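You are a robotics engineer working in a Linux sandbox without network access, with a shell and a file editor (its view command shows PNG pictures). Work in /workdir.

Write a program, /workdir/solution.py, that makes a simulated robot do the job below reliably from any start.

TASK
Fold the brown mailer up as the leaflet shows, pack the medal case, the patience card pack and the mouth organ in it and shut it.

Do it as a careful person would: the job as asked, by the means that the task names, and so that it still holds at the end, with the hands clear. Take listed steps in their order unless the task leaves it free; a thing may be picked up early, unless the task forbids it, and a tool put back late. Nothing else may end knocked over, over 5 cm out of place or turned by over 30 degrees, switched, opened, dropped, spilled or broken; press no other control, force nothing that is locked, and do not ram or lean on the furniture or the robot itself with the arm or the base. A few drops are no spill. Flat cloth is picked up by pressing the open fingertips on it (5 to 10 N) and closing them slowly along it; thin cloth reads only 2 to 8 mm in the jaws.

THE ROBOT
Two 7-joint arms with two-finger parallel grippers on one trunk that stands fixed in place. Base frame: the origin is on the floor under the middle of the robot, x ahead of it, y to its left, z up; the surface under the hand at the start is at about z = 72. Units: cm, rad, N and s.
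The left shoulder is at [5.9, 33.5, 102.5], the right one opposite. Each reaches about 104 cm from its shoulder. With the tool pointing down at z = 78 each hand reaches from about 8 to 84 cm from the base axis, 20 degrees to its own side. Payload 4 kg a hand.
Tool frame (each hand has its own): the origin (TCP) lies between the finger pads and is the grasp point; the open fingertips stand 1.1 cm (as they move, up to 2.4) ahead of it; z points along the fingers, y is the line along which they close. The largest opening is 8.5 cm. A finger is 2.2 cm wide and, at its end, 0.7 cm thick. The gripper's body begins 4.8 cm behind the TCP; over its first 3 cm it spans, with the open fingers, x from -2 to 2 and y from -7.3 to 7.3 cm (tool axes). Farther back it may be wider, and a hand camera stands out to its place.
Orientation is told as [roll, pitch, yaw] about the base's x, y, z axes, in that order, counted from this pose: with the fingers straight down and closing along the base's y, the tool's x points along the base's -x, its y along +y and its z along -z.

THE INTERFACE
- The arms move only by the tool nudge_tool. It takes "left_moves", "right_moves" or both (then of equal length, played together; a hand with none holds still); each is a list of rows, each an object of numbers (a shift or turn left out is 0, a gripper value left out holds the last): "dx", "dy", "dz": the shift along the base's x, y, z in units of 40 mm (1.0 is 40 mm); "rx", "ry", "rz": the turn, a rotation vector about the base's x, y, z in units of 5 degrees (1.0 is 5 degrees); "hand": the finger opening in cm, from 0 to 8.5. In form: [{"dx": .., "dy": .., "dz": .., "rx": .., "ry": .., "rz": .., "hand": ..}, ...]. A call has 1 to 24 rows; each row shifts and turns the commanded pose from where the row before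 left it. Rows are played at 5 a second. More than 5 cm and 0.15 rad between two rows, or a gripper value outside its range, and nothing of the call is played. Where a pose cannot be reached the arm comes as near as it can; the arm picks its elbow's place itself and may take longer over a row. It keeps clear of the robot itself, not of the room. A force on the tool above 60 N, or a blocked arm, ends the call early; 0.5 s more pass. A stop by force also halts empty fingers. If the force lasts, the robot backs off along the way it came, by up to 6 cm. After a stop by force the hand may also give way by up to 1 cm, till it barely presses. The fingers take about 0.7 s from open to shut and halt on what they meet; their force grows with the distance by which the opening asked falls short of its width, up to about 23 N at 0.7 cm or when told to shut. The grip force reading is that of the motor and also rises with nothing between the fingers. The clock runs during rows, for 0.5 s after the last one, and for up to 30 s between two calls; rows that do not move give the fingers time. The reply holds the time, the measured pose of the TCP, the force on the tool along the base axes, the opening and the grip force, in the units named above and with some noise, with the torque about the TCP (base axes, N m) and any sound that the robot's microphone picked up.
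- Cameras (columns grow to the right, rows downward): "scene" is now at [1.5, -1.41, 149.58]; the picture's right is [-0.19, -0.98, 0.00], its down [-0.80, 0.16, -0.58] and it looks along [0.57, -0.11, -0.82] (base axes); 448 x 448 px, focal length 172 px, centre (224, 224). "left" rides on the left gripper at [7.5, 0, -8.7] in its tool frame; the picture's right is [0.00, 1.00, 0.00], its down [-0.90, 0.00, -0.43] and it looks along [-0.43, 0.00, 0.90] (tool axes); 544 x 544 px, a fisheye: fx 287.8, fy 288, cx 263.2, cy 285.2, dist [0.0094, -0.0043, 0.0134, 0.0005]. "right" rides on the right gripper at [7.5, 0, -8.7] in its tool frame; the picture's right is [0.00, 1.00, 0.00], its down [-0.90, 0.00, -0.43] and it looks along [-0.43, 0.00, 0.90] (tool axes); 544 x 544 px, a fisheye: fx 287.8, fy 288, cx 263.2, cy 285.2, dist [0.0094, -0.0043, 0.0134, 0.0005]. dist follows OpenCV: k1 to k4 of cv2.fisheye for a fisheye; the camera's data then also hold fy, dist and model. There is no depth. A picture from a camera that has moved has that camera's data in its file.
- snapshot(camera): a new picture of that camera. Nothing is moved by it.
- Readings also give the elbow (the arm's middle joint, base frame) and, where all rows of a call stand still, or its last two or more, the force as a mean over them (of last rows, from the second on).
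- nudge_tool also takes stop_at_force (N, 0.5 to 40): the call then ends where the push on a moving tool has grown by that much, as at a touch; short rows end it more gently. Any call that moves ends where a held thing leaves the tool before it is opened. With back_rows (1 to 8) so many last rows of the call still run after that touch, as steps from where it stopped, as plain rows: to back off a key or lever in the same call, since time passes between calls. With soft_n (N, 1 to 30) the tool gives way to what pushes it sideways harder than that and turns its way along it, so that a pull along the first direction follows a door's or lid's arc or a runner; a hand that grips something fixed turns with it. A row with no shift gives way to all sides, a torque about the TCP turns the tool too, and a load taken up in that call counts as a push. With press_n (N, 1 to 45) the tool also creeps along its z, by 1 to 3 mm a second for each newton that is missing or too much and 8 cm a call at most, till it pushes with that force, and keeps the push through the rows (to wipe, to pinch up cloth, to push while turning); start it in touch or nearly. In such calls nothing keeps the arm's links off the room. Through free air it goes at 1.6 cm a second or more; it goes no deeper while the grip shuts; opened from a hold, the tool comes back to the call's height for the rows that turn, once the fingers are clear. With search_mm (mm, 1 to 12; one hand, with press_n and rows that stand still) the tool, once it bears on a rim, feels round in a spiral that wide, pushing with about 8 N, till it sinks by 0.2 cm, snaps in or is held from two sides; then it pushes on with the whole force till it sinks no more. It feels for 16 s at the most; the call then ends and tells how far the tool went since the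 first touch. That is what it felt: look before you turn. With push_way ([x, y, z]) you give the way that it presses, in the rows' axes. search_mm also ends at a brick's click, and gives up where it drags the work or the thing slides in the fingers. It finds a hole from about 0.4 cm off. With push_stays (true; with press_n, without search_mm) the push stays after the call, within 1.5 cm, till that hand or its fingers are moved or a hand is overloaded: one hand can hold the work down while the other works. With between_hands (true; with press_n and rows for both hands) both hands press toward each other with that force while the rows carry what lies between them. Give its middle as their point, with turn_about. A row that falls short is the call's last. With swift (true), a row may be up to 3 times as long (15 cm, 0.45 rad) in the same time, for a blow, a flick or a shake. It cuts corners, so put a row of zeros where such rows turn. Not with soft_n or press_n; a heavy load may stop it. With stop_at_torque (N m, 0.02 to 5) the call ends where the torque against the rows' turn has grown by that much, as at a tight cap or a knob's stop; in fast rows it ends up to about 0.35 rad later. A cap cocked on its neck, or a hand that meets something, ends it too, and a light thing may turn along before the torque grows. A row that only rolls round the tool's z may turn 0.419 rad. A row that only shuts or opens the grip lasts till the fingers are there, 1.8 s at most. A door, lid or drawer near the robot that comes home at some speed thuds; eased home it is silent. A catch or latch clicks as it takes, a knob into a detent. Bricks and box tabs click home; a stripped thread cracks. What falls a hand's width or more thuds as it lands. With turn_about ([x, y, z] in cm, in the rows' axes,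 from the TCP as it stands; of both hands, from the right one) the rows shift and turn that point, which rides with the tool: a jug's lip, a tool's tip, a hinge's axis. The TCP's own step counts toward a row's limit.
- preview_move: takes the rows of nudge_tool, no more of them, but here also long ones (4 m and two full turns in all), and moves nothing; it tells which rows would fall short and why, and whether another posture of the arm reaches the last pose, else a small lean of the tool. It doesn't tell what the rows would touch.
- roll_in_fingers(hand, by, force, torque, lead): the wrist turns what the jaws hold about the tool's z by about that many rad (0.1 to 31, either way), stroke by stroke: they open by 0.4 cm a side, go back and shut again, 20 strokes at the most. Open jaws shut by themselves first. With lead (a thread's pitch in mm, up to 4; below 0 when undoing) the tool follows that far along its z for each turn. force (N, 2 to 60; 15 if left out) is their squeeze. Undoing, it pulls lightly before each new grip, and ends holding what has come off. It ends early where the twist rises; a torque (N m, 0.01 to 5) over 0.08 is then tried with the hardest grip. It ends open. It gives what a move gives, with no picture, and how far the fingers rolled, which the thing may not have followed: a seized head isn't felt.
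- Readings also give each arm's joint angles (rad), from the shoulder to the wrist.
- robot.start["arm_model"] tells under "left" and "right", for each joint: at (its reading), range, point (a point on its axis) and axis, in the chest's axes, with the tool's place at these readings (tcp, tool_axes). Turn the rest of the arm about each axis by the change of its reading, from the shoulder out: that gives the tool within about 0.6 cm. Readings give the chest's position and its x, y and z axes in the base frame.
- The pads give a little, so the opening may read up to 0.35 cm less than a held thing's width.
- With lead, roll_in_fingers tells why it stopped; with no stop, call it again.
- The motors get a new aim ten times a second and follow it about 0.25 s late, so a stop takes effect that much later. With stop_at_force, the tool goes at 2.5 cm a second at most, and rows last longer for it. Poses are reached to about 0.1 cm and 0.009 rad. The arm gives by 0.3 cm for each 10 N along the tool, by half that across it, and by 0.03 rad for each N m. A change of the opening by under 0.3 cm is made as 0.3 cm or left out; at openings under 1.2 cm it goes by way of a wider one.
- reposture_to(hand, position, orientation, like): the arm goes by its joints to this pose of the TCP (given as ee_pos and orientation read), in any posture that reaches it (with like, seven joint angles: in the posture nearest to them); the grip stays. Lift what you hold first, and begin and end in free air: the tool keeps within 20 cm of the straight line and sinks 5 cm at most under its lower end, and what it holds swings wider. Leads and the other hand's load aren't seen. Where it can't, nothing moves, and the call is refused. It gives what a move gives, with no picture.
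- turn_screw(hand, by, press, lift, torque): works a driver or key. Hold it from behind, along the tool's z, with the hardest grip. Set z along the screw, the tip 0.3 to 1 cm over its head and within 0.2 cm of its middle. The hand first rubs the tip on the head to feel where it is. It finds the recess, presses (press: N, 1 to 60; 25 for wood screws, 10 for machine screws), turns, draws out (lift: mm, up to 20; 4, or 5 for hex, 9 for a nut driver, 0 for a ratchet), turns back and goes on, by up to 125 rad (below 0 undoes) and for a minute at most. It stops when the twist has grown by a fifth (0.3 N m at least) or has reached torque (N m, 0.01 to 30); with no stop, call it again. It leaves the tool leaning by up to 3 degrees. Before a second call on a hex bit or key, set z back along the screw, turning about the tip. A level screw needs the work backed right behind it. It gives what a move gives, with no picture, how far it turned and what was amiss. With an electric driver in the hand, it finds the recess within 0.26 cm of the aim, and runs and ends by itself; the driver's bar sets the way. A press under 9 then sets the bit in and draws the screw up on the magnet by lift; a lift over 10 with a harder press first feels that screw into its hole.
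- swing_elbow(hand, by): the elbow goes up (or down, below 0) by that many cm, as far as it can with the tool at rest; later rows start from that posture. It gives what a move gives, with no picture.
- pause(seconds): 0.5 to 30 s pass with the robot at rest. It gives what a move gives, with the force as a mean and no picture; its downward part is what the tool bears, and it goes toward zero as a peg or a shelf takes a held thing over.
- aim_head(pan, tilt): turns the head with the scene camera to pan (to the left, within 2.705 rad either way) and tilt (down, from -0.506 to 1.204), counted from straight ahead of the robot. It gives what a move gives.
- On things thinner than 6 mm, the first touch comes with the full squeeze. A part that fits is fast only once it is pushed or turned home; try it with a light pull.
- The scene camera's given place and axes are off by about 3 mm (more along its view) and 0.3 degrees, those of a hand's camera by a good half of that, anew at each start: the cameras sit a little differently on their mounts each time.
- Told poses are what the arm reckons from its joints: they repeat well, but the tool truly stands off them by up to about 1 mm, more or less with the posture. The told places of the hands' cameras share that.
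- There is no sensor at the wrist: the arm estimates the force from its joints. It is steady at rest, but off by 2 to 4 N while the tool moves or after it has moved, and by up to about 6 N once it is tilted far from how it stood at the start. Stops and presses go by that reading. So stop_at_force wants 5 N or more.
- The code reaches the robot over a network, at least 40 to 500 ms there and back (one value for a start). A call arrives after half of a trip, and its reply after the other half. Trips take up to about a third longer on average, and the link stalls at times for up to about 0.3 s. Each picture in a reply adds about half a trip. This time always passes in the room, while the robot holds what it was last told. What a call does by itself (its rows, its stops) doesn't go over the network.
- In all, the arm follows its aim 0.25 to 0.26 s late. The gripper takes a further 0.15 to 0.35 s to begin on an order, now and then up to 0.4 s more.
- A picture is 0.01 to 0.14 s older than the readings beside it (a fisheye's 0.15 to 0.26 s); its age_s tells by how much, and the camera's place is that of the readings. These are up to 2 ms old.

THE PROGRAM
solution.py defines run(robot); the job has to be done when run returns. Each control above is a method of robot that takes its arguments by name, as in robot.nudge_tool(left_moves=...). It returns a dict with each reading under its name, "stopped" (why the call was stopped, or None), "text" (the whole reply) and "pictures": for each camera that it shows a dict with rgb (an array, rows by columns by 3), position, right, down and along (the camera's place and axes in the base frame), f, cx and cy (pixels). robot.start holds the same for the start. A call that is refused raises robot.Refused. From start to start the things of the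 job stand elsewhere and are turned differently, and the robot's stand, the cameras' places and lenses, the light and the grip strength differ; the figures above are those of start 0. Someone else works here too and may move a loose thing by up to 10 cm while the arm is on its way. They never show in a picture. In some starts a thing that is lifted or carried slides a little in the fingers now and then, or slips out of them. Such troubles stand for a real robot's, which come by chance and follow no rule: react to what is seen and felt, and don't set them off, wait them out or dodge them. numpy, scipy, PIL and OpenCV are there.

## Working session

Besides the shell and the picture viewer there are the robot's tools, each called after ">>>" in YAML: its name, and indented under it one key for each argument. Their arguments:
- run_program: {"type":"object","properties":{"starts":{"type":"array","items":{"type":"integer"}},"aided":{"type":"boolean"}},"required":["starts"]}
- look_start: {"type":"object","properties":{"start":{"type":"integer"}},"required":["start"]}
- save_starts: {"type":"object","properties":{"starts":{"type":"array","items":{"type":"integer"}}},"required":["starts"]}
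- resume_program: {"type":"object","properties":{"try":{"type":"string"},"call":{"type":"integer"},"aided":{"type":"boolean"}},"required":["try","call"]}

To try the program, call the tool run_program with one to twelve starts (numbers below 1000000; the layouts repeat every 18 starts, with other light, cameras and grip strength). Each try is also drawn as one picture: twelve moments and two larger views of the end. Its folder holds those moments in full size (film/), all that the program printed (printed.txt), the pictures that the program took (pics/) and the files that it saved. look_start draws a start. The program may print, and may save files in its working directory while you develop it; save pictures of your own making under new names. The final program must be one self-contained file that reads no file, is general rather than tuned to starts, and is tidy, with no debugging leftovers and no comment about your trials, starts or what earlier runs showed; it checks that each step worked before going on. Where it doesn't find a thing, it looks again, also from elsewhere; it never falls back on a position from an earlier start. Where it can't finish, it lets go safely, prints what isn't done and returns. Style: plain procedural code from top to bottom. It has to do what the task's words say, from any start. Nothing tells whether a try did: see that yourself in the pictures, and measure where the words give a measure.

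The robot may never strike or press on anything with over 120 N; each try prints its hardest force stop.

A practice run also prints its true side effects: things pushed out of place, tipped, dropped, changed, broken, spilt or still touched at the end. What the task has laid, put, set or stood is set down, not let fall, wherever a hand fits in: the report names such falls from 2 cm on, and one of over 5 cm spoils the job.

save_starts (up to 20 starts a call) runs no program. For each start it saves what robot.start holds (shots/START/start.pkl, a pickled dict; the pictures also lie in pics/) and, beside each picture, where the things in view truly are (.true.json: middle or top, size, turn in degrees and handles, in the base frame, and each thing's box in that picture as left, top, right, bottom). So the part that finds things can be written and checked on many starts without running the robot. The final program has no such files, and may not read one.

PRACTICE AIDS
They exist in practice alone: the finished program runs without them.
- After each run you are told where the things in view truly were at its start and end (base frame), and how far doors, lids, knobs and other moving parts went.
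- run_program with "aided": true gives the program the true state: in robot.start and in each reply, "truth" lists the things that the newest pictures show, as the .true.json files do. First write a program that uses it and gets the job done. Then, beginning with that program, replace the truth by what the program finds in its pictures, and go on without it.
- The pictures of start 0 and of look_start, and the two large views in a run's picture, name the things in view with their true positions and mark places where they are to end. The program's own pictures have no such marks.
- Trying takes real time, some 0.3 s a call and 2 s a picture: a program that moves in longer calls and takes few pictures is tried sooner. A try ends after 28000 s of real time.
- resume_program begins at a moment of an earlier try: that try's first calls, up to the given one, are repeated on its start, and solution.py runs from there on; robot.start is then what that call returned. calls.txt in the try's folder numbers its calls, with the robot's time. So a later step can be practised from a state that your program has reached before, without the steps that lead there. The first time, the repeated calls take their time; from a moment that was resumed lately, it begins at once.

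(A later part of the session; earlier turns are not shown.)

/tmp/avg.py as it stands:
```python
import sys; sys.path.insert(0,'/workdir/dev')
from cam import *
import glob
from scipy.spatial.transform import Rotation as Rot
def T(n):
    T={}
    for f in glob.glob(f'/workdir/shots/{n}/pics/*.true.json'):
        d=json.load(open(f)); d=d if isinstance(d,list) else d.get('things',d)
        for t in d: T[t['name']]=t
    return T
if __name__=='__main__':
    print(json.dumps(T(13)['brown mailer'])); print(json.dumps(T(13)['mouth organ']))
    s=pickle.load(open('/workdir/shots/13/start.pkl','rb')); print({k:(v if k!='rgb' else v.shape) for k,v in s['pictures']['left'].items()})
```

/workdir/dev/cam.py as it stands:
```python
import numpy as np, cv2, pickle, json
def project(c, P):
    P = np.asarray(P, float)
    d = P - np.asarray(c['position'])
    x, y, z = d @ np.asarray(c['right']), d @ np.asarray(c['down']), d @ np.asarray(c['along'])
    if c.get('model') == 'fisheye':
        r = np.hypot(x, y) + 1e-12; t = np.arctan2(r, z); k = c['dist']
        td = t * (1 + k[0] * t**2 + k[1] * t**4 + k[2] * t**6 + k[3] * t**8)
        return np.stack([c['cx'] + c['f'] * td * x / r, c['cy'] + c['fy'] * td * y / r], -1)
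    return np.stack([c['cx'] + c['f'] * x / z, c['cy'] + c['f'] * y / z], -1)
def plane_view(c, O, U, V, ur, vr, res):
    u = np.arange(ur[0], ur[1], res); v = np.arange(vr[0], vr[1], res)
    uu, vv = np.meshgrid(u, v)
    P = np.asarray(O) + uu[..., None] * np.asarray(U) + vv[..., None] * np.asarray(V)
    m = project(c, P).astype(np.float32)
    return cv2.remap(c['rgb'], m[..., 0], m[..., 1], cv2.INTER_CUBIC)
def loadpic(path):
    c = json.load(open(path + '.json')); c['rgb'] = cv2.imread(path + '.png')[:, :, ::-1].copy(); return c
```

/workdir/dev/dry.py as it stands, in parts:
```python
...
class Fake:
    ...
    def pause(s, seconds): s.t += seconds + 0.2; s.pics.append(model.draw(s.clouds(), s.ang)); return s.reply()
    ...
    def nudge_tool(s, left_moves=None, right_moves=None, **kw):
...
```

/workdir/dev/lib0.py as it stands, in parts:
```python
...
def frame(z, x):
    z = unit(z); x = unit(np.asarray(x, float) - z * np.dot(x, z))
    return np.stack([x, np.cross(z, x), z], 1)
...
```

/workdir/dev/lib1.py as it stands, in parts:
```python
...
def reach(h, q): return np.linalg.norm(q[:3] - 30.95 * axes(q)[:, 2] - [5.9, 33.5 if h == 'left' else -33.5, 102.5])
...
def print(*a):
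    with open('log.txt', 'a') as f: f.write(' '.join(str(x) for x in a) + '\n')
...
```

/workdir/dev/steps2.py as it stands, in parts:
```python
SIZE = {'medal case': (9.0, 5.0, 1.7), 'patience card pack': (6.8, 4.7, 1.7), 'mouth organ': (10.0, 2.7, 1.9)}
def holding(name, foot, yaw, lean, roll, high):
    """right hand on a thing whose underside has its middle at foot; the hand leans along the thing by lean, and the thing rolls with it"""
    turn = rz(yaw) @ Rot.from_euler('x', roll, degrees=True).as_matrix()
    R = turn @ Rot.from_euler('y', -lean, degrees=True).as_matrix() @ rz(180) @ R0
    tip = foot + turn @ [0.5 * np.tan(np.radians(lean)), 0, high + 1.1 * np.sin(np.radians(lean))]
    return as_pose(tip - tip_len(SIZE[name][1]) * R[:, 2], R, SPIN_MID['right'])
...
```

View /workdir/start0/pics/000_left.png

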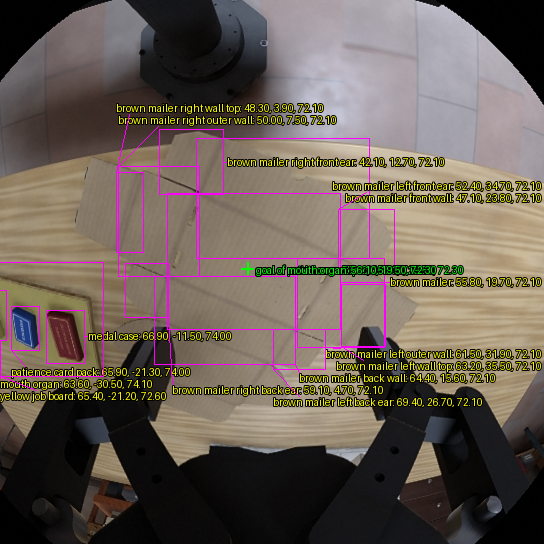

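View /workdir/start0/pics/000_scene.png

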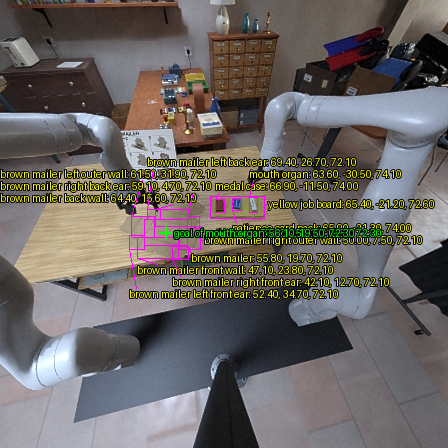

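```bash
cd /workdir; cat > /tmp/plan.py <<'E'
import sys; sys.path.insert(0,'/tmp')
import numpy as np
from avg import T
EDGE=40
CENTROID, GYRATION = 6.1, 14.5
NOTCHES = [(6.6 + 15.3j, range(185, 256, 10)), (24.2 + 9.3j, range(195, 256, 10))]
RIM = np.array([-5.3 - 24.7j, 5.3 - 24.7j, 21.4 - 15j, 31.2 - 7j, -12.8 - 14.8j])
def turn(d): return np.exp(1j*np.radians(d))
def misfit(b):
    x,y,yaw=b
    return np.hypot.reduce([(x-EDGE-8.3)/1.4, max(0,abs(yaw-16)-14)/12, max(0,abs(y-26)-6)/7])
def right_end(b): return b[1]+(RIM*turn(b[2])).imag.min()
def plan(box):
    limit=min(right_end(box),8); opts=[]
    for side in (1,-1):
        for notch,ways in NOTCHES:
            notch=complex(notch.real,notch.imag*side)
            for way in ways:
                f=turn(way*side); spin=np.degrees((np.conj(notch-CENTROID)*f).imag)/GYRATION**2
                mid=complex(*box[:2])+CENTROID*turn(box[2]); yaw=box[2]; path=[box]; swept=0
                for i in range(18):
                    mid+=f*turn(yaw+spin/2); yaw+=spin
                    o=mid-CENTROID*turn(yaw); path=path+[np.array([o.real,o.imag,yaw])]
                    swept=max(swept,limit-right_end(path[-1]))
                    opts.append((misfit(path[-1])+0.7*swept+0.01*abs(yaw-box[2]),notch,way*side,path))
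    return min(opts,key=lambda o:o[0])
def simulate(box,notch,path,c,rho):
    pins=[complex(*b[:2])+notch*turn(b[2]) for b in path]; yaw=box[2]; mid=complex(*box[:2])+c*turn(yaw); low=right_end(box)
    for a,b in zip(pins,pins[1:]):
        for k in range(4):
            r=(notch-c)*turn(yaw); u=(b-a)/4
            w=(np.conj(r)*u).imag/(rho**2+abs(r)**2); mid+=u-1j*w*r; yaw+=np.degrees(w)
        o=mid-c*turn(yaw); low=min(low,right_end([o.real,o.imag,yaw]))
    return np.array([o.real,o.imag,yaw]),low
if __name__=='__main__':
    rng=np.random.default_rng(0)
    for n in range(18):
        m=T(n)['brown mailer']; b=np.r_[m['centre'][:2],m['yaw']+90]; s=f'{n:2d} {np.round(b).astype(int)} r{right_end(b):.0f}'
        c=6.1+rng.normal()*1.5+1j*rng.normal()*1.5; rho=14.5+rng.normal()*1.5
        for k in range(6):
            if misfit(b)<1: break
            cost,notch,way,path=plan(b); b,low=simulate(b,notch,path,c,rho)
            s+=f' | {notch.real:.0f},{notch.imag:.0f} {way} d{len(path)-1} -> {np.round(b).astype(int)} r{low:.0f}'
        print(s)
E
python3 /tmp/plan.py
```

```text
 0 [ 56  20 -25] r-5 | 24,-9 -235 d15 -> [48 29 12] r-5
 1 [60 22 10] r-3 | 24,-9 -215 d13 -> [48 25 20] r-3
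 2 [56 19 17] r-6 | 24,-9 -205 d8 -> [48 21 13] r-6
 3 [ 62  30 -14] r5 | 24,-9 -215 d18 -> [49 40  2] r5 | 7,15 255 d5 -> [47 34  6] r9
 4 [ 59  20 -20] r-6 | 24,-9 -225 d17 -> [48 28 12] r-6
 5 [54 15 28] r-10 | 7,-15 -255 d9 -> [48 22 21] r-10
 6 [56 18 37] r-5 | 7,-15 -255 d10 -> [48 26 27] r-5
 7 [ 57  36 -11] r11 | 24,9 195 d9 -> [48 33  1] r8
 8 [ 52  17 -23] r-8 | 24,-9 -235 d9 -> [48 22  1] r-8
 9 [ 57  16 -15] r-9 | 24,-9 -235 d14 -> [48 23 21] r-9
10 [58 10 19] r-15 | 7,-15 -255 d18 -> [49 27  7] r-15
11 [60 22 14] r-3 | 24,-9 -215 d12 -> [48 25 22] r-3
12 [60 23 23] r-2 | 24,-9 -205 d12 -> [48 24 21] r-2
13 [62 28  0] r3 | 24,-9 -215 d16 -> [48 34 12] r3
14 [ 57  26 -32] r2 | 24,-9 -235 d18 -> [49 39 10] r2 | 7,15 255 d5 -> [49 34 16] r9
15 [ 61  26 -16] r0 | 24,-9 -225 d18 -> [49 39  6] r0 | 7,15 255 d5 -> [48 34  9] r9
16 [63 31 47] r10 | 7,-15 -225 d13 -> [49 38  9] r9
17 [58 21 19] r-4 | 24,-9 -215 d10 -> [48 22 27] r-4
```

```bash
cd /workdir; cat > /tmp/r.py <<'E'
import sys; sys.path.insert(0,'/tmp')
from avg import T
exec(open('/workdir/dev/lib1.py').read()+open('/workdir/dev/steps1.py').read()+open('/workdir/dev/steps2.py').read())
import builtins; print=builtins.print
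for n in range(18):
    t=T(n); s=f'{n:2d}'
    for name,(l,w,h) in SIZE.items():
        foot=np.r_[t[name]['centre'][:2],73.2]; most=np.degrees(np.arcsin(0.7/w))
        f=lambda leans,rolls: min(reach('right',holding(name,foot,y,le,r,0.2)) for y in (t[name]['yaw'],t[name]['yaw']+180) for le in leans for r in rolls)
        s+=f" | {name[:5]} {foot[0]:.0f},{foot[1]:.0f},{t[name]['yaw']%180:.0f} {f([24],[0]):.0f} {f([24],[-most,most]):.0f}"
    print(s)
E
python3 /tmp/r.py; grep -h "NOTE" runs/03[3-9]*/log.txt | sort | uniq -c | sort -rn | head -12 | cut -c1-300
```

```text
 0 | medal 67,-12,173 53 51 | patie 66,-21,159 51 48 | mouth 64,-30,175 45 44
 1 | medal 71,-26,67 60 56 | patie 62,-22,53 48 44 | mouth 53,-18,69 43 36
 2 | medal 70,-19,127 62 57 | patie 62,-25,113 55 51 | mouth 54,-30,129 42 35
 3 | medal 66,-11,66 56 52 | patie 75,-15,52 62 58 | mouth 83,-20,68 72 65
 4 | medal 63,-16,38 48 46 | patie 69,-24,24 51 50 | mouth 74,-32,40 58 53
 5 | medal 67,-33,130 54 50 | patie 74,-27,116 65 61 | mouth 82,-21,132 71 64
 6 | medal 59,-23,93 54 50 | patie 69,-23,79 61 56 | mouth 79,-23,95 74 66
 7 | medal 66,-0,3 57 55 | patie 66,-10,169 54 51 | mouth 66,-20,5 48 48
 8 | medal 56,-25,106 51 46 | patie 65,-22,92 60 55 | mouth 74,-21,108 69 61
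 9 | medal 61,-18,77 52 48 | patie 71,-20,63 59 55 | mouth 80,-24,79 71 63
10 | medal 61,-32,115 52 47 | patie 70,-28,101 64 60 | mouth 79,-25,117 70 62
11 | medal 51,-24,66 40 36 | patie 60,-28,52 46 42 | mouth 68,-33,68 58 50
12 | medal 62,-8,179 50 48 | patie 62,-18,165 47 45 | mouth 61,-28,1 42 42
13 | medal 69,-22,33 52 50 | patie 63,-14,19 47 47 | mouth 59,-6,35 47 46
14 | medal 74,-26,89 68 64 | patie 64,-26,75 55 50 | mouth 54,-25,91 49 41
15 | medal 55,-22,125 48 43 | patie 63,-16,111 61 56 | mouth 72,-11,127 66 58
16 | medal 74,-9,76 66 63 | patie 65,-7,62 55 52 | mouth 56,-3,78 50 44
17 | medal 75,-20,82 67 63 | patie 65,-19,68 54 50 | mouth 56,-17,84 49 41
      7 NOTE ['heard: click, click']
      1 NOTE ['right hand out of reach, approached as far as the arm can: row 15 (row 15: joint 4 at its end (1 is at the shoulder); short by 3.2 cm and 0.017 rad)']
```

```bash
cd /workdir; python3 - <<'E'
import sys; sys.path.insert(0,'/tmp')
from avg import T
for k,v in T(13).items(): print(k, {a:b for a,b in v.items() if a not in('name','box')})
E
cat runs/039*/log.txt | sed 's/ j\[[^]]*\]//g' | cut -c1-260 | tail -32; ls runs/039*/ runs/039*/pics | head -30
```

```text
brown mailer {'centre': [62.0, 27.9, 72.1], 'size': [19.6, 11.8, 0.3], 'yaw': -90.0, 'tilt': 0, 'foot_top_z': [72.0, 72.3]}
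medal case {'centre': [68.6, -22.4, 74.0], 'size': [9.0, 5.0, 1.7], 'yaw': -147.0, 'tilt': 0, 'foot_top_z': [73.2, 74.9]}
brown mailer inside {'top': [62.4, 27.9, 72.3], 'size': [15.2, 9.1], 'yaw': -90.0}
patience card pack {'centre': [63.1, -14.3, 74.0], 'size': [6.8, 4.7, 1.7], 'yaw': -161.0, 'tilt': 0, 'foot_top_z': [73.2, 74.9]}
mouth organ {'centre': [59.0, -5.7, 74.1], 'size': [10.0, 2.7, 1.9], 'yaw': -145.0, 'tilt': 0, 'foot_top_z': [73.2, 75.1]}
yellow job board {'centre': [63.6, -14.0, 72.6], 'size': [16.0, 30.0, 1.2], 'yaw': -151.0, 'tilt': 0, 'foot_top_z': [72.0, 73.2]}
brown mailer front wall {'centre': [52.5, 27.9, 72.1], 'moves': 'turns', 'axis': [0.0, 1.0, 0.0], 'pivot': [56.1, 27.9, 72.1], 'now': 0.0, 'shut_open': [90.0, 0.0]}
brown mailer right front ear {'centre': [52.6, 15.8, 72.1], 'handles': [[53.0, 13.7, 72.1]], 'moves': 'turns', 'axis': [-1.0, 0.0, 0.0], 'pivot': [52.4, 18.4, 72.1], 'now': -0.0, 'shut_open': [90.0, 0.0]}
brown mailer right outer wall {'centre': [62.0, 14.4, 72.1], 'moves': 'turns', 'axis': [-1.0, 0.0, 0.0], 'pivot': [62.0, 18.1, 72.1], 'now': -0.0, 'shut_open': [90.0, 0.0]}
brown mailer right wall top {'centre': [62.0, 10.4, 72.1], 'moves': 'turns', 'axis': [-1.0, 0.0, 0.0], 'pivot': [62.0, 10.8, 72.1], 'now': 0.0, 'shut_open': [90.0, 0.0]}
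brown mailer left front ear {'centre': [52.7, 40.0, 72.1], 'handles': [[53.0, 42.1, 72.1]], 'moves': 'turns', 'axis': [1.0, 0.0, 0.0], 'pivot': [52.4, 37.4, 72.1], 'now': -0.0, 'shut_open': [90.0, 0.0]}
brown mailer right inner wall {'centre': [62.0, 6.5, 72.1], 'handles': [[62.0, 3.6, 72.1]], 'moves': 'turns', 'axis': [-1.0, 0.0, 0.0], 'pivot': [62.0, 10.1, 72.1], 'now': 0.0, 'shut_open': [90.0, 0.0]}
brown mailer back wall {'centre': [71.6, 27.9, 72.1], 'moves': 'turns', 'axis': [0.0, -1.0, 0.0], 'pivot': [67.9, 27.9, 72.1], 'now': -0.0, 'shut_open': [90.0, 0.0]}
brown mailer left outer wall {'centre': [62.1, 41.4, 72.1], 'moves': 'turns', 'axis': [1.0, 0.0, 0.0], 'pivot': [62.1, 37.7, 72.1], 'now': -0.0, 'shut_open': [90.0, 0.0]}
brown mailer right back ear {'centre': [71.4, 15.7, 72.1], 'handles': [[71.0, 13.7, 72.1]], 'moves': 'turns', 'axis': [-1.0, 0.0, 0.0], 'pivot': [71.6, 18.4, 72.1], 'now': 0.0, 'shut_open': [90.0, 0.0]}
brown mailer left wall top {'centre': [62.1, 45.4, 72.1], 'moves': 'turns', 'axis': [1.0, 0.0, 0.0], 'pivot': [62.1, 45.0, 72.1], 'now': 0.0, 'shut_open': [90.0, 0.0]}
lid held     t=296 |l e[0.1,0.2,0.0] 0d F[-2,0,0] g0.3 |r e[-0.2,0.0,0.1] 0d F[-1,2,-3] g5.5
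flap         t=303 |l e[0.1,0.2,0.0] 1d F[-3,2,-1] g0.4 |r e[-0.1,-0.1,0.5] 0d F[-1,2,-2] g0.0
  [flap] ([48.9, 20.5, 72.2], 8.0, 0) BW=89 LBE=90 LFE=90 LIW=103 LLW=2 LOW=90 LWT=76 L=1 RWT=80 TF=116
  [flap] ([49.1, 20.4, 72.1], 9.0, 0) BW=89 FW=90 LBE=90 LFE=90 LIW=103 LLW=1 LOW=90 LWT=76 L=1 TF=67
wingR        t=316 |l e[0.1,0.2,0.0] 0d F[-1,0,0] g0.3 |r e[-0.3,-0.1,0.2] 0d F[-1,4,-4] g0.0
  [wingR] ([49.3, 20.3, 72.1], 10.0, 0) BW=90 LBE=90 LWT=76 RBE=90 RIW=99 RLW=161 ROW=90 RWT=80 TF=67
  [wingR] ([49.3, 20.3, 72.1], 10.0, 0) LBE=90 LIW=103 LOW=90 LWT=76 RIW=99 RLW=94 ROW=90 RWT=80 TF=67
front held   t=331 |l e[0.1,0.2,0.0] 0d F[-2,0,2] g5.0 |r e[-0.2,-0.0,0.2] 0d F[0,2,-2] g0.3
wingL        t=338 |l e[0.1,0.2,0.0] 1d F[-4,1,1] g0.0 |r e[-0.1,-0.1,0.2] 1d F[2,2,-3] g0.3
  [wingL] ([48.9, 20.1, 72.2], 9.0, 0) FW=90 LBE=90 LIW=103 LLW=163 LOW=90 LWT=76 L=-2 RIW=99 ROW=90 RWT=81 TF=66
  [wingL] ([48.9, 20.2, 72.1], 10.0, 0) BW=88 FW=90 LFE=90 LLW=94 LWT=76 L=-1 RBE=90 RIW=99 RLW=94 ROW=90 RWT=81
astride      t=358 |l e[0.0,0.3,0.0] 0d F[0,-3,4] g4.6 |r e[-0.2,0.0,0.1] 0d F[1,2,-4] g3.0
  [] ([48.9, 20.2, 72.1], 10.0, 0) BW=88 LBE=90 LIW=103 LLW=94 LWT=76 L=1 RBE=90 RIW=99 RLW=94 RWT=81 TF=105
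tuck         t=360 |l e[0.1,0.3,0.1] 0d F[3,-1,7] g4.8 |r e[-0.2,0.0,0.1] 0d F[1,1,-4] g3.0
  [(67, 70)] ([48.9, 20.2, 72.1], 10.0, 0) BW=91 FW=90 LIW=103 LLW=94 LOW=90 LWT=76 L=17 RIW=98 RLW=94 RWT=81 TF=112
tuck         t=362 |l e[0.1,0.3,0.2] 0d F[0,-1,7] g4.8 |r e[-0.2,0.0,0.2] 0d F[1,1,-4] g3.0
  [(45, 67)] ([48.9, 20.2, 72.1], 10.0, 0) BW=91 FW=90 LIW=103 LLW=94 LOW=90 LWT=76 L=38 RIW=98 RLW=94 RWT=81 TF=115
tuck         t=364 |l e[0.0,0.2,0.3] 0d F[-2,-1,10] g4.8 |r e[-0.2,0.0,0.2] 0d F[1,1,-4] g3.0
  [(34, 67)] ([48.9, 20.2, 72.1], 10.0, 0) BW=91 FW=90 LIW=103 LLW=94 LOW=90 LWT=76 L=48 RIW=98 RLW=94 RWT=81 TF=114
tuck         t=365 |l e[0.0,0.2,0.3] 0d F[-3,0,11] g4.8 |r e[-0.2,0.0,0.2] 0d F[1,2,-4] g3.0
  [(26, 68)] ([48.9, 20.2, 72.1], 10.0, 0) BW=91 FW=90 LIW=103 LLW=94 LOW=90 LWT=76 L=57 RIW=98 RLW=94 RWT=81 TF=114
in           t=367 |l e[0.0,0.2,0.2] 0d F[-1,-2,8] g4.8 |r e[-0.2,0.0,0.2] 0d F[1,1,-4] g3.0
  [in] ([48.2, 20.1, 72.1], 10.0, 0) BW=91 FW=90 LIW=103 LLW=94 LOW=90 LWT=76 L=74 RIW=98 RLW=94 RWT=81 TF=102
STOPPED stopped in row 3 (left hand): the held thing left the tool; the commanded pose is now the 
pressed      t=370 |l e[-0.0,0.0,0.1] 0d F[0,1,5] g4.5 |r e[-0.2,0.0,0.1] 0d F[1,1,-4] g3.0
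  [pressed] ([48.2, 20.1, 72.1], 10.0, 0) BW=91 FW=90 LIW=104 LLW=94 LOW=90 LWT=76 L=91 RIW=98 RLW=94 RWT=81 TF=89
  [shut] ([48.2, 20.1, 72.1], 10.0, 0) BW=91 FW=90 LIW=104 LLW=94 LWT=76 L=91 RIW=98 RLW=94 ROW=90 RWT=81 TF=89
pressed      t=375 |l e[0.0,-0.1,0.1] 0d F[-1,-2,2] g0.0 |r e[-0.2,0.0,0.1] 0d F[1,1,-4] g3.0
  [pressed] ([48.2, 20.1, 72.1], 10.0, 0) BW=91 FW=90 LIW=104 LLW=94 LWT=76 L=92 RIW=98 RLW=94 ROW=90 RWT=81 TF=88
  [shut] ([48.2, 20.1, 72.1], 10.0, 0) BW=91 FW=90 LIW=104 LLW=94 LWT=76 L=92 RIW=98 RLW=94 ROW=90 RWT=81 TF=88
  [end] ([48.2, 20.1, 72.1], 10.0, 0) BW=91 FW=90 LIW=104 LLW=94 LWT=76 L=92 RIW=98 RLW=94 ROW=90 RWT=81 TF=88
  [end] ([48.2, 20.1, 72.1], 10.0, 0) BW=91 FW=90 LIW=104 LLW=94 LWT=76 L=92 RIW=98 RLW=94 ROW=90 RWT=81 TF=88
runs/039_start13/:
calls.txt
film
film.png
log.txt
pics
printed.txt
solution.py

runs/039_start13/pics:
146_scene.json
146_scene.png
147_scene.json
147_scene.png
151_scene.json
151_scene.png
154_scene.json
154_scene.png
158_scene.json
158_scene.png
161_scene.json
161_scene.png
163_scene.json
163_scene.png
168_right.json
168_right.png
173_right.json
173_right.png
180_right.json
180_right.png
```

```bash
mkdir -p /workdir/src; cd /workdir/src; cat > a_arm.py <<'E'
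"""Fold the brown mailer, pack three things in it and shut it.

Lengths are in cm and angles in degrees. The mailer's own frame has its origin under the middle of its
bottom, X toward the lid and Y to the left; "box" is that frame's x, y and yaw on the table. The panels
are lifted from below where they stick out over the table's near edge, and every crease is bent well past
its final angle, because the card springs back.
"""
import cv2
import numpy as np
from scipy.spatial.transform import Rotation

TABLE = 72.0
X, Y, Z = np.eye(3)
HANDS = ('left', 'right')
SHOULDER = {'left': (5.9, 33.5, 102.5), 'right': (5.9, -33.5, 102.5)}
MID_SPIN = {'left': 170.0, 'right': 215.0}
FINGERS_DOWN = np.diag([-1.0, 1.0, -1.0])
S = {}


class Stuck(Exception):
    """A step has failed."""


# ---------------------------------------------------------------- geometry

def cs(angle):
    return np.cos(np.radians(angle)), np.sin(np.radians(angle))


def wrap(angle, middle=0.0):
    return (angle - middle + 180) % 360 - 180 + middle


def turned(axis, angle):
    return Rotation.from_rotvec(np.multiply(axis, angle), degrees=True).as_matrix()


def swing(out, up, angle):
    """Direction of a panel folded by angle from out toward up, and the way in which it is moving."""
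    c, s = cs(angle)
    return out * c + up * s, up * c - out * s


def world(point, box=None):
    x, y, yaw = S['box'] if box is None else box
    return np.array([x, y, TABLE]) + turned(Z, yaw) @ point


# A hand's pose q is x, y, z of the TCP, its lean about x and about y, and its spin about the fingers.

def axes(q):
    return turned([q[3], q[4], 0], 1) @ turned(Z, q[5]) @ FINGERS_DOWN


def as_pose(position, tool, spin):
    """The pose with these tool axes whose spin is nearest to the given one."""
    axis = np.cross(-Z, tool[:, 2])
    size = np.linalg.norm(axis)
    lean = axis / max(size, 1e-9) * np.degrees(np.arctan2(size, -tool[2, 2]))
    upright = turned(lean, -1) @ tool @ FINGERS_DOWN
    return np.r_[position, lean[:2], wrap(np.degrees(np.arctan2(upright[1, 0], upright[0, 0])), spin)]


def tip_length(gap):
    """How far the fingertips stand ahead of the TCP at this opening."""
    return np.sqrt(5.75**2 - (gap / 2 - 0.57)**2) - 3.3


def wrist_reach(hand, q):
    return np.linalg.norm(q[:3] - 30.95 * axes(q)[:, 2] - SHOULDER[hand])


def pose(hand, tip, tilt=0, toward=0, camera=180, gap=0.0, way=None, box=None):
    """The hand with its fingertips at tip, leaning by tilt to the bearing toward, its camera at the bearing
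    camera, all in the mailer's frame. With way, tip is the corner of the fingertips that leads that way."""
    yaw = (S['box'] if box is None else box)[2]
    c, s = cs(toward + yaw)
    q = np.array([0, 0, 0, -tilt * s, tilt * c, wrap(camera + yaw - 180, MID_SPIN[hand])])
    offset = tip_length(gap) * Z
    if way is not None:
        offset += np.clip(12 * axes(q).T @ turned(Z, yaw) @ way, -1, 1) * [1.1, gap / 2 + 0.7, 0]
    q[:3] = world(tip, box) - axes(q) @ offset
    return q


def shifted(q, x=0.0, y=0.0, z=0.0):
    return q + np.r_[turned(Z, S['box'][2]) @ [x, y, z], 0, 0, 0]


def raised(q, height):
    """The pose q, at least this high above the table."""
    return np.r_[q[:2], max(q[2], TABLE + height), q[3:]]


def backed(q, by):
    return np.r_[q[:3] - by * axes(q)[:, 2], q[3:]]


# ---------------------------------------------------------------- moving

def measured(hand, spin):
    reply = S['reply']
    tool = Rotation.from_euler('xyz', reply[hand + '_orientation']).as_matrix() @ FINGERS_DOWN
    return as_pose(reply[hand + '_ee_pos'], tool, spin)


def opening(hand):
    return S['reply'][hand + '_finger_gap']


def take_in(reply):
    S['reply'] = reply
    S['clicks'] += sum(line.count('click') for line in reply['text'].splitlines() if line.startswith('heard'))


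def row(a, b, gap):
    turn = Rotation.from_matrix(axes(b) @ axes(a).T).as_rotvec(degrees=True)
    numbers = dict(zip(('dx', 'dy', 'dz', 'rx', 'ry', 'rz'), np.r_[(b[:3] - a[:3]) / 4, turn / 5].tolist()))
    return numbers if gap is None else dict(numbers, hand=float(gap))


def rows_needed(a, b, step):
    tools = [axes(q) for q in np.linspace(a, b, 9)]
    turn = 8 * max(Rotation.from_matrix(after @ before.T).magnitude() for before, after in zip(tools, tools[1:]))
    return int(np.ceil(max(np.linalg.norm(b[:3] - a[:3]) / step, turn / 0.143, 1e-6)))


def move(left=(), right=(), left_gap=None, right_gap=None, step=4.5, **options):
    """Take the hands together through lists of poses, step cm a row at most. False if they were stopped."""
    gaps = {'left': left_gap, 'right': right_gap}
    ways = {hand: list(way) or [S[hand]] for hand, way in zip(HANDS, (left, right))
            if len(way) or gaps[hand] is not None}
    paths = {hand: [S[hand]] for hand in ways}
    for i in range(max(map(len, ways.values()))):
        legs = {hand: (paths[hand][-1], way[min(i, len(way) - 1)]) for hand, way in ways.items()}
        count = max(rows_needed(a, b, step) for a, b in legs.values())
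        for hand, (a, b) in legs.items():
            paths[hand] += list(np.linspace(a, b, count + 1)[1:])
    done, total = 0, min(map(len, paths.values())) - 1
    while done < total:
        parts = {hand: [S[hand]] + path[done + 1:done + 25] for hand, path in paths.items()}
        rows = {hand + '_moves': [row(a, b, gaps[hand]) for a, b in zip(part, part[1:])]
                for hand, part in parts.items()}
        take_in(S['robot'].nudge_tool(**rows, **options))
        stopped = S['reply']['stopped'] or ''
        short = 'out of reach' in S['reply']['text']
        for hand, part in parts.items():
            S[hand] = measured(hand, S[hand][5]) if stopped or short else part[-1]
        if 'left the tool' in stopped:
            done += max(1, int(stopped.split('row ')[1].split()[0]) - 1)
        elif stopped or short:
            return False
        else:
            done += 24
    return True


def move_hand(hand, way=(), gap=None, **options):
    return move(**{hand: way, hand + '_gap': gap}, **options)


def wait(seconds):
    take_in(S['robot'].pause(seconds=seconds))

E
cd ..; grep -h "STOPPED" runs/0*/log.txt | cut -c1-140 | sort | uniq -c | sort -rn | head; grep -rh "left the tool" runs/039*/calls.txt runs/037*/calls.txt | head -3 | cut -c1-600; grep -rh "out of reach" runs/0*/log.txt | head -5 | cut -c1-400
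```

```text
      4 STOPPED stopped in row 2 (right hand): the held thing left the tool; the commanded pose is now the
      3 STOPPED stopped in row 3 (left hand): the held thing left the tool; the commanded pose is now the 
      2 STOPPED stopped in row 7 (right hand): the held thing left the tool; the commanded pose is now the measured one
      2 STOPPED stopped in row 6 (right hand): the held thing left the tool; the commanded pose is now the measured one
      2 STOPPED stopped in row 5 (left hand): the held thing left the tool; the commanded pose is now the 
      2 STOPPED stopped in row 4 (left hand): the held thing left the tool; the commanded pose is now the 
      2 STOPPED stopped in row 1 (left hand): the held thing left the tool; the commanded pose is now the 
      1 STOPPED stopped in row 8 (right hand): the held thing left the tool; the commanded pose is now the
      1 STOPPED stopped in row 6 (right hand): the held thing left the tool; the commanded pose is now the
      1 STOPPED stopped in row 6 (left hand): the force on the tool passed its limit at 60 N (the readings are from after the stop); the commanded p
NOTE ['left hand out of reach, approached as far as the arm can: row 9 (row 9: joint 7 at its end (1 is at the shoulder); short by 0.9 cm and 0.07 rad)']
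left hand out of reach, approached as far as the arm can: row 9 (row 9: joint 7 at its end (1 is at the shoulder); short by 0.9 cm and 0.07 rad)
NOTE ['left hand out of reach, approached as far as the arm can: row 11 (row 11: joint 7 at its end (1 is at the shoulder); short by 0.8 cm and 0.122 rad)']
NOTE ['right hand out of reach, approached as far as the arm can: row 13 (row 13: joint 4 at its end (1 is at the shoulder); short by 0.2 cm and 0.07 rad)']
right hand out of reach, approached as far as the arm can: row 13 (row 13: joint 4 at its end (1 is at the shoulder); short by 0.2 cm and 0.07 rad)
```

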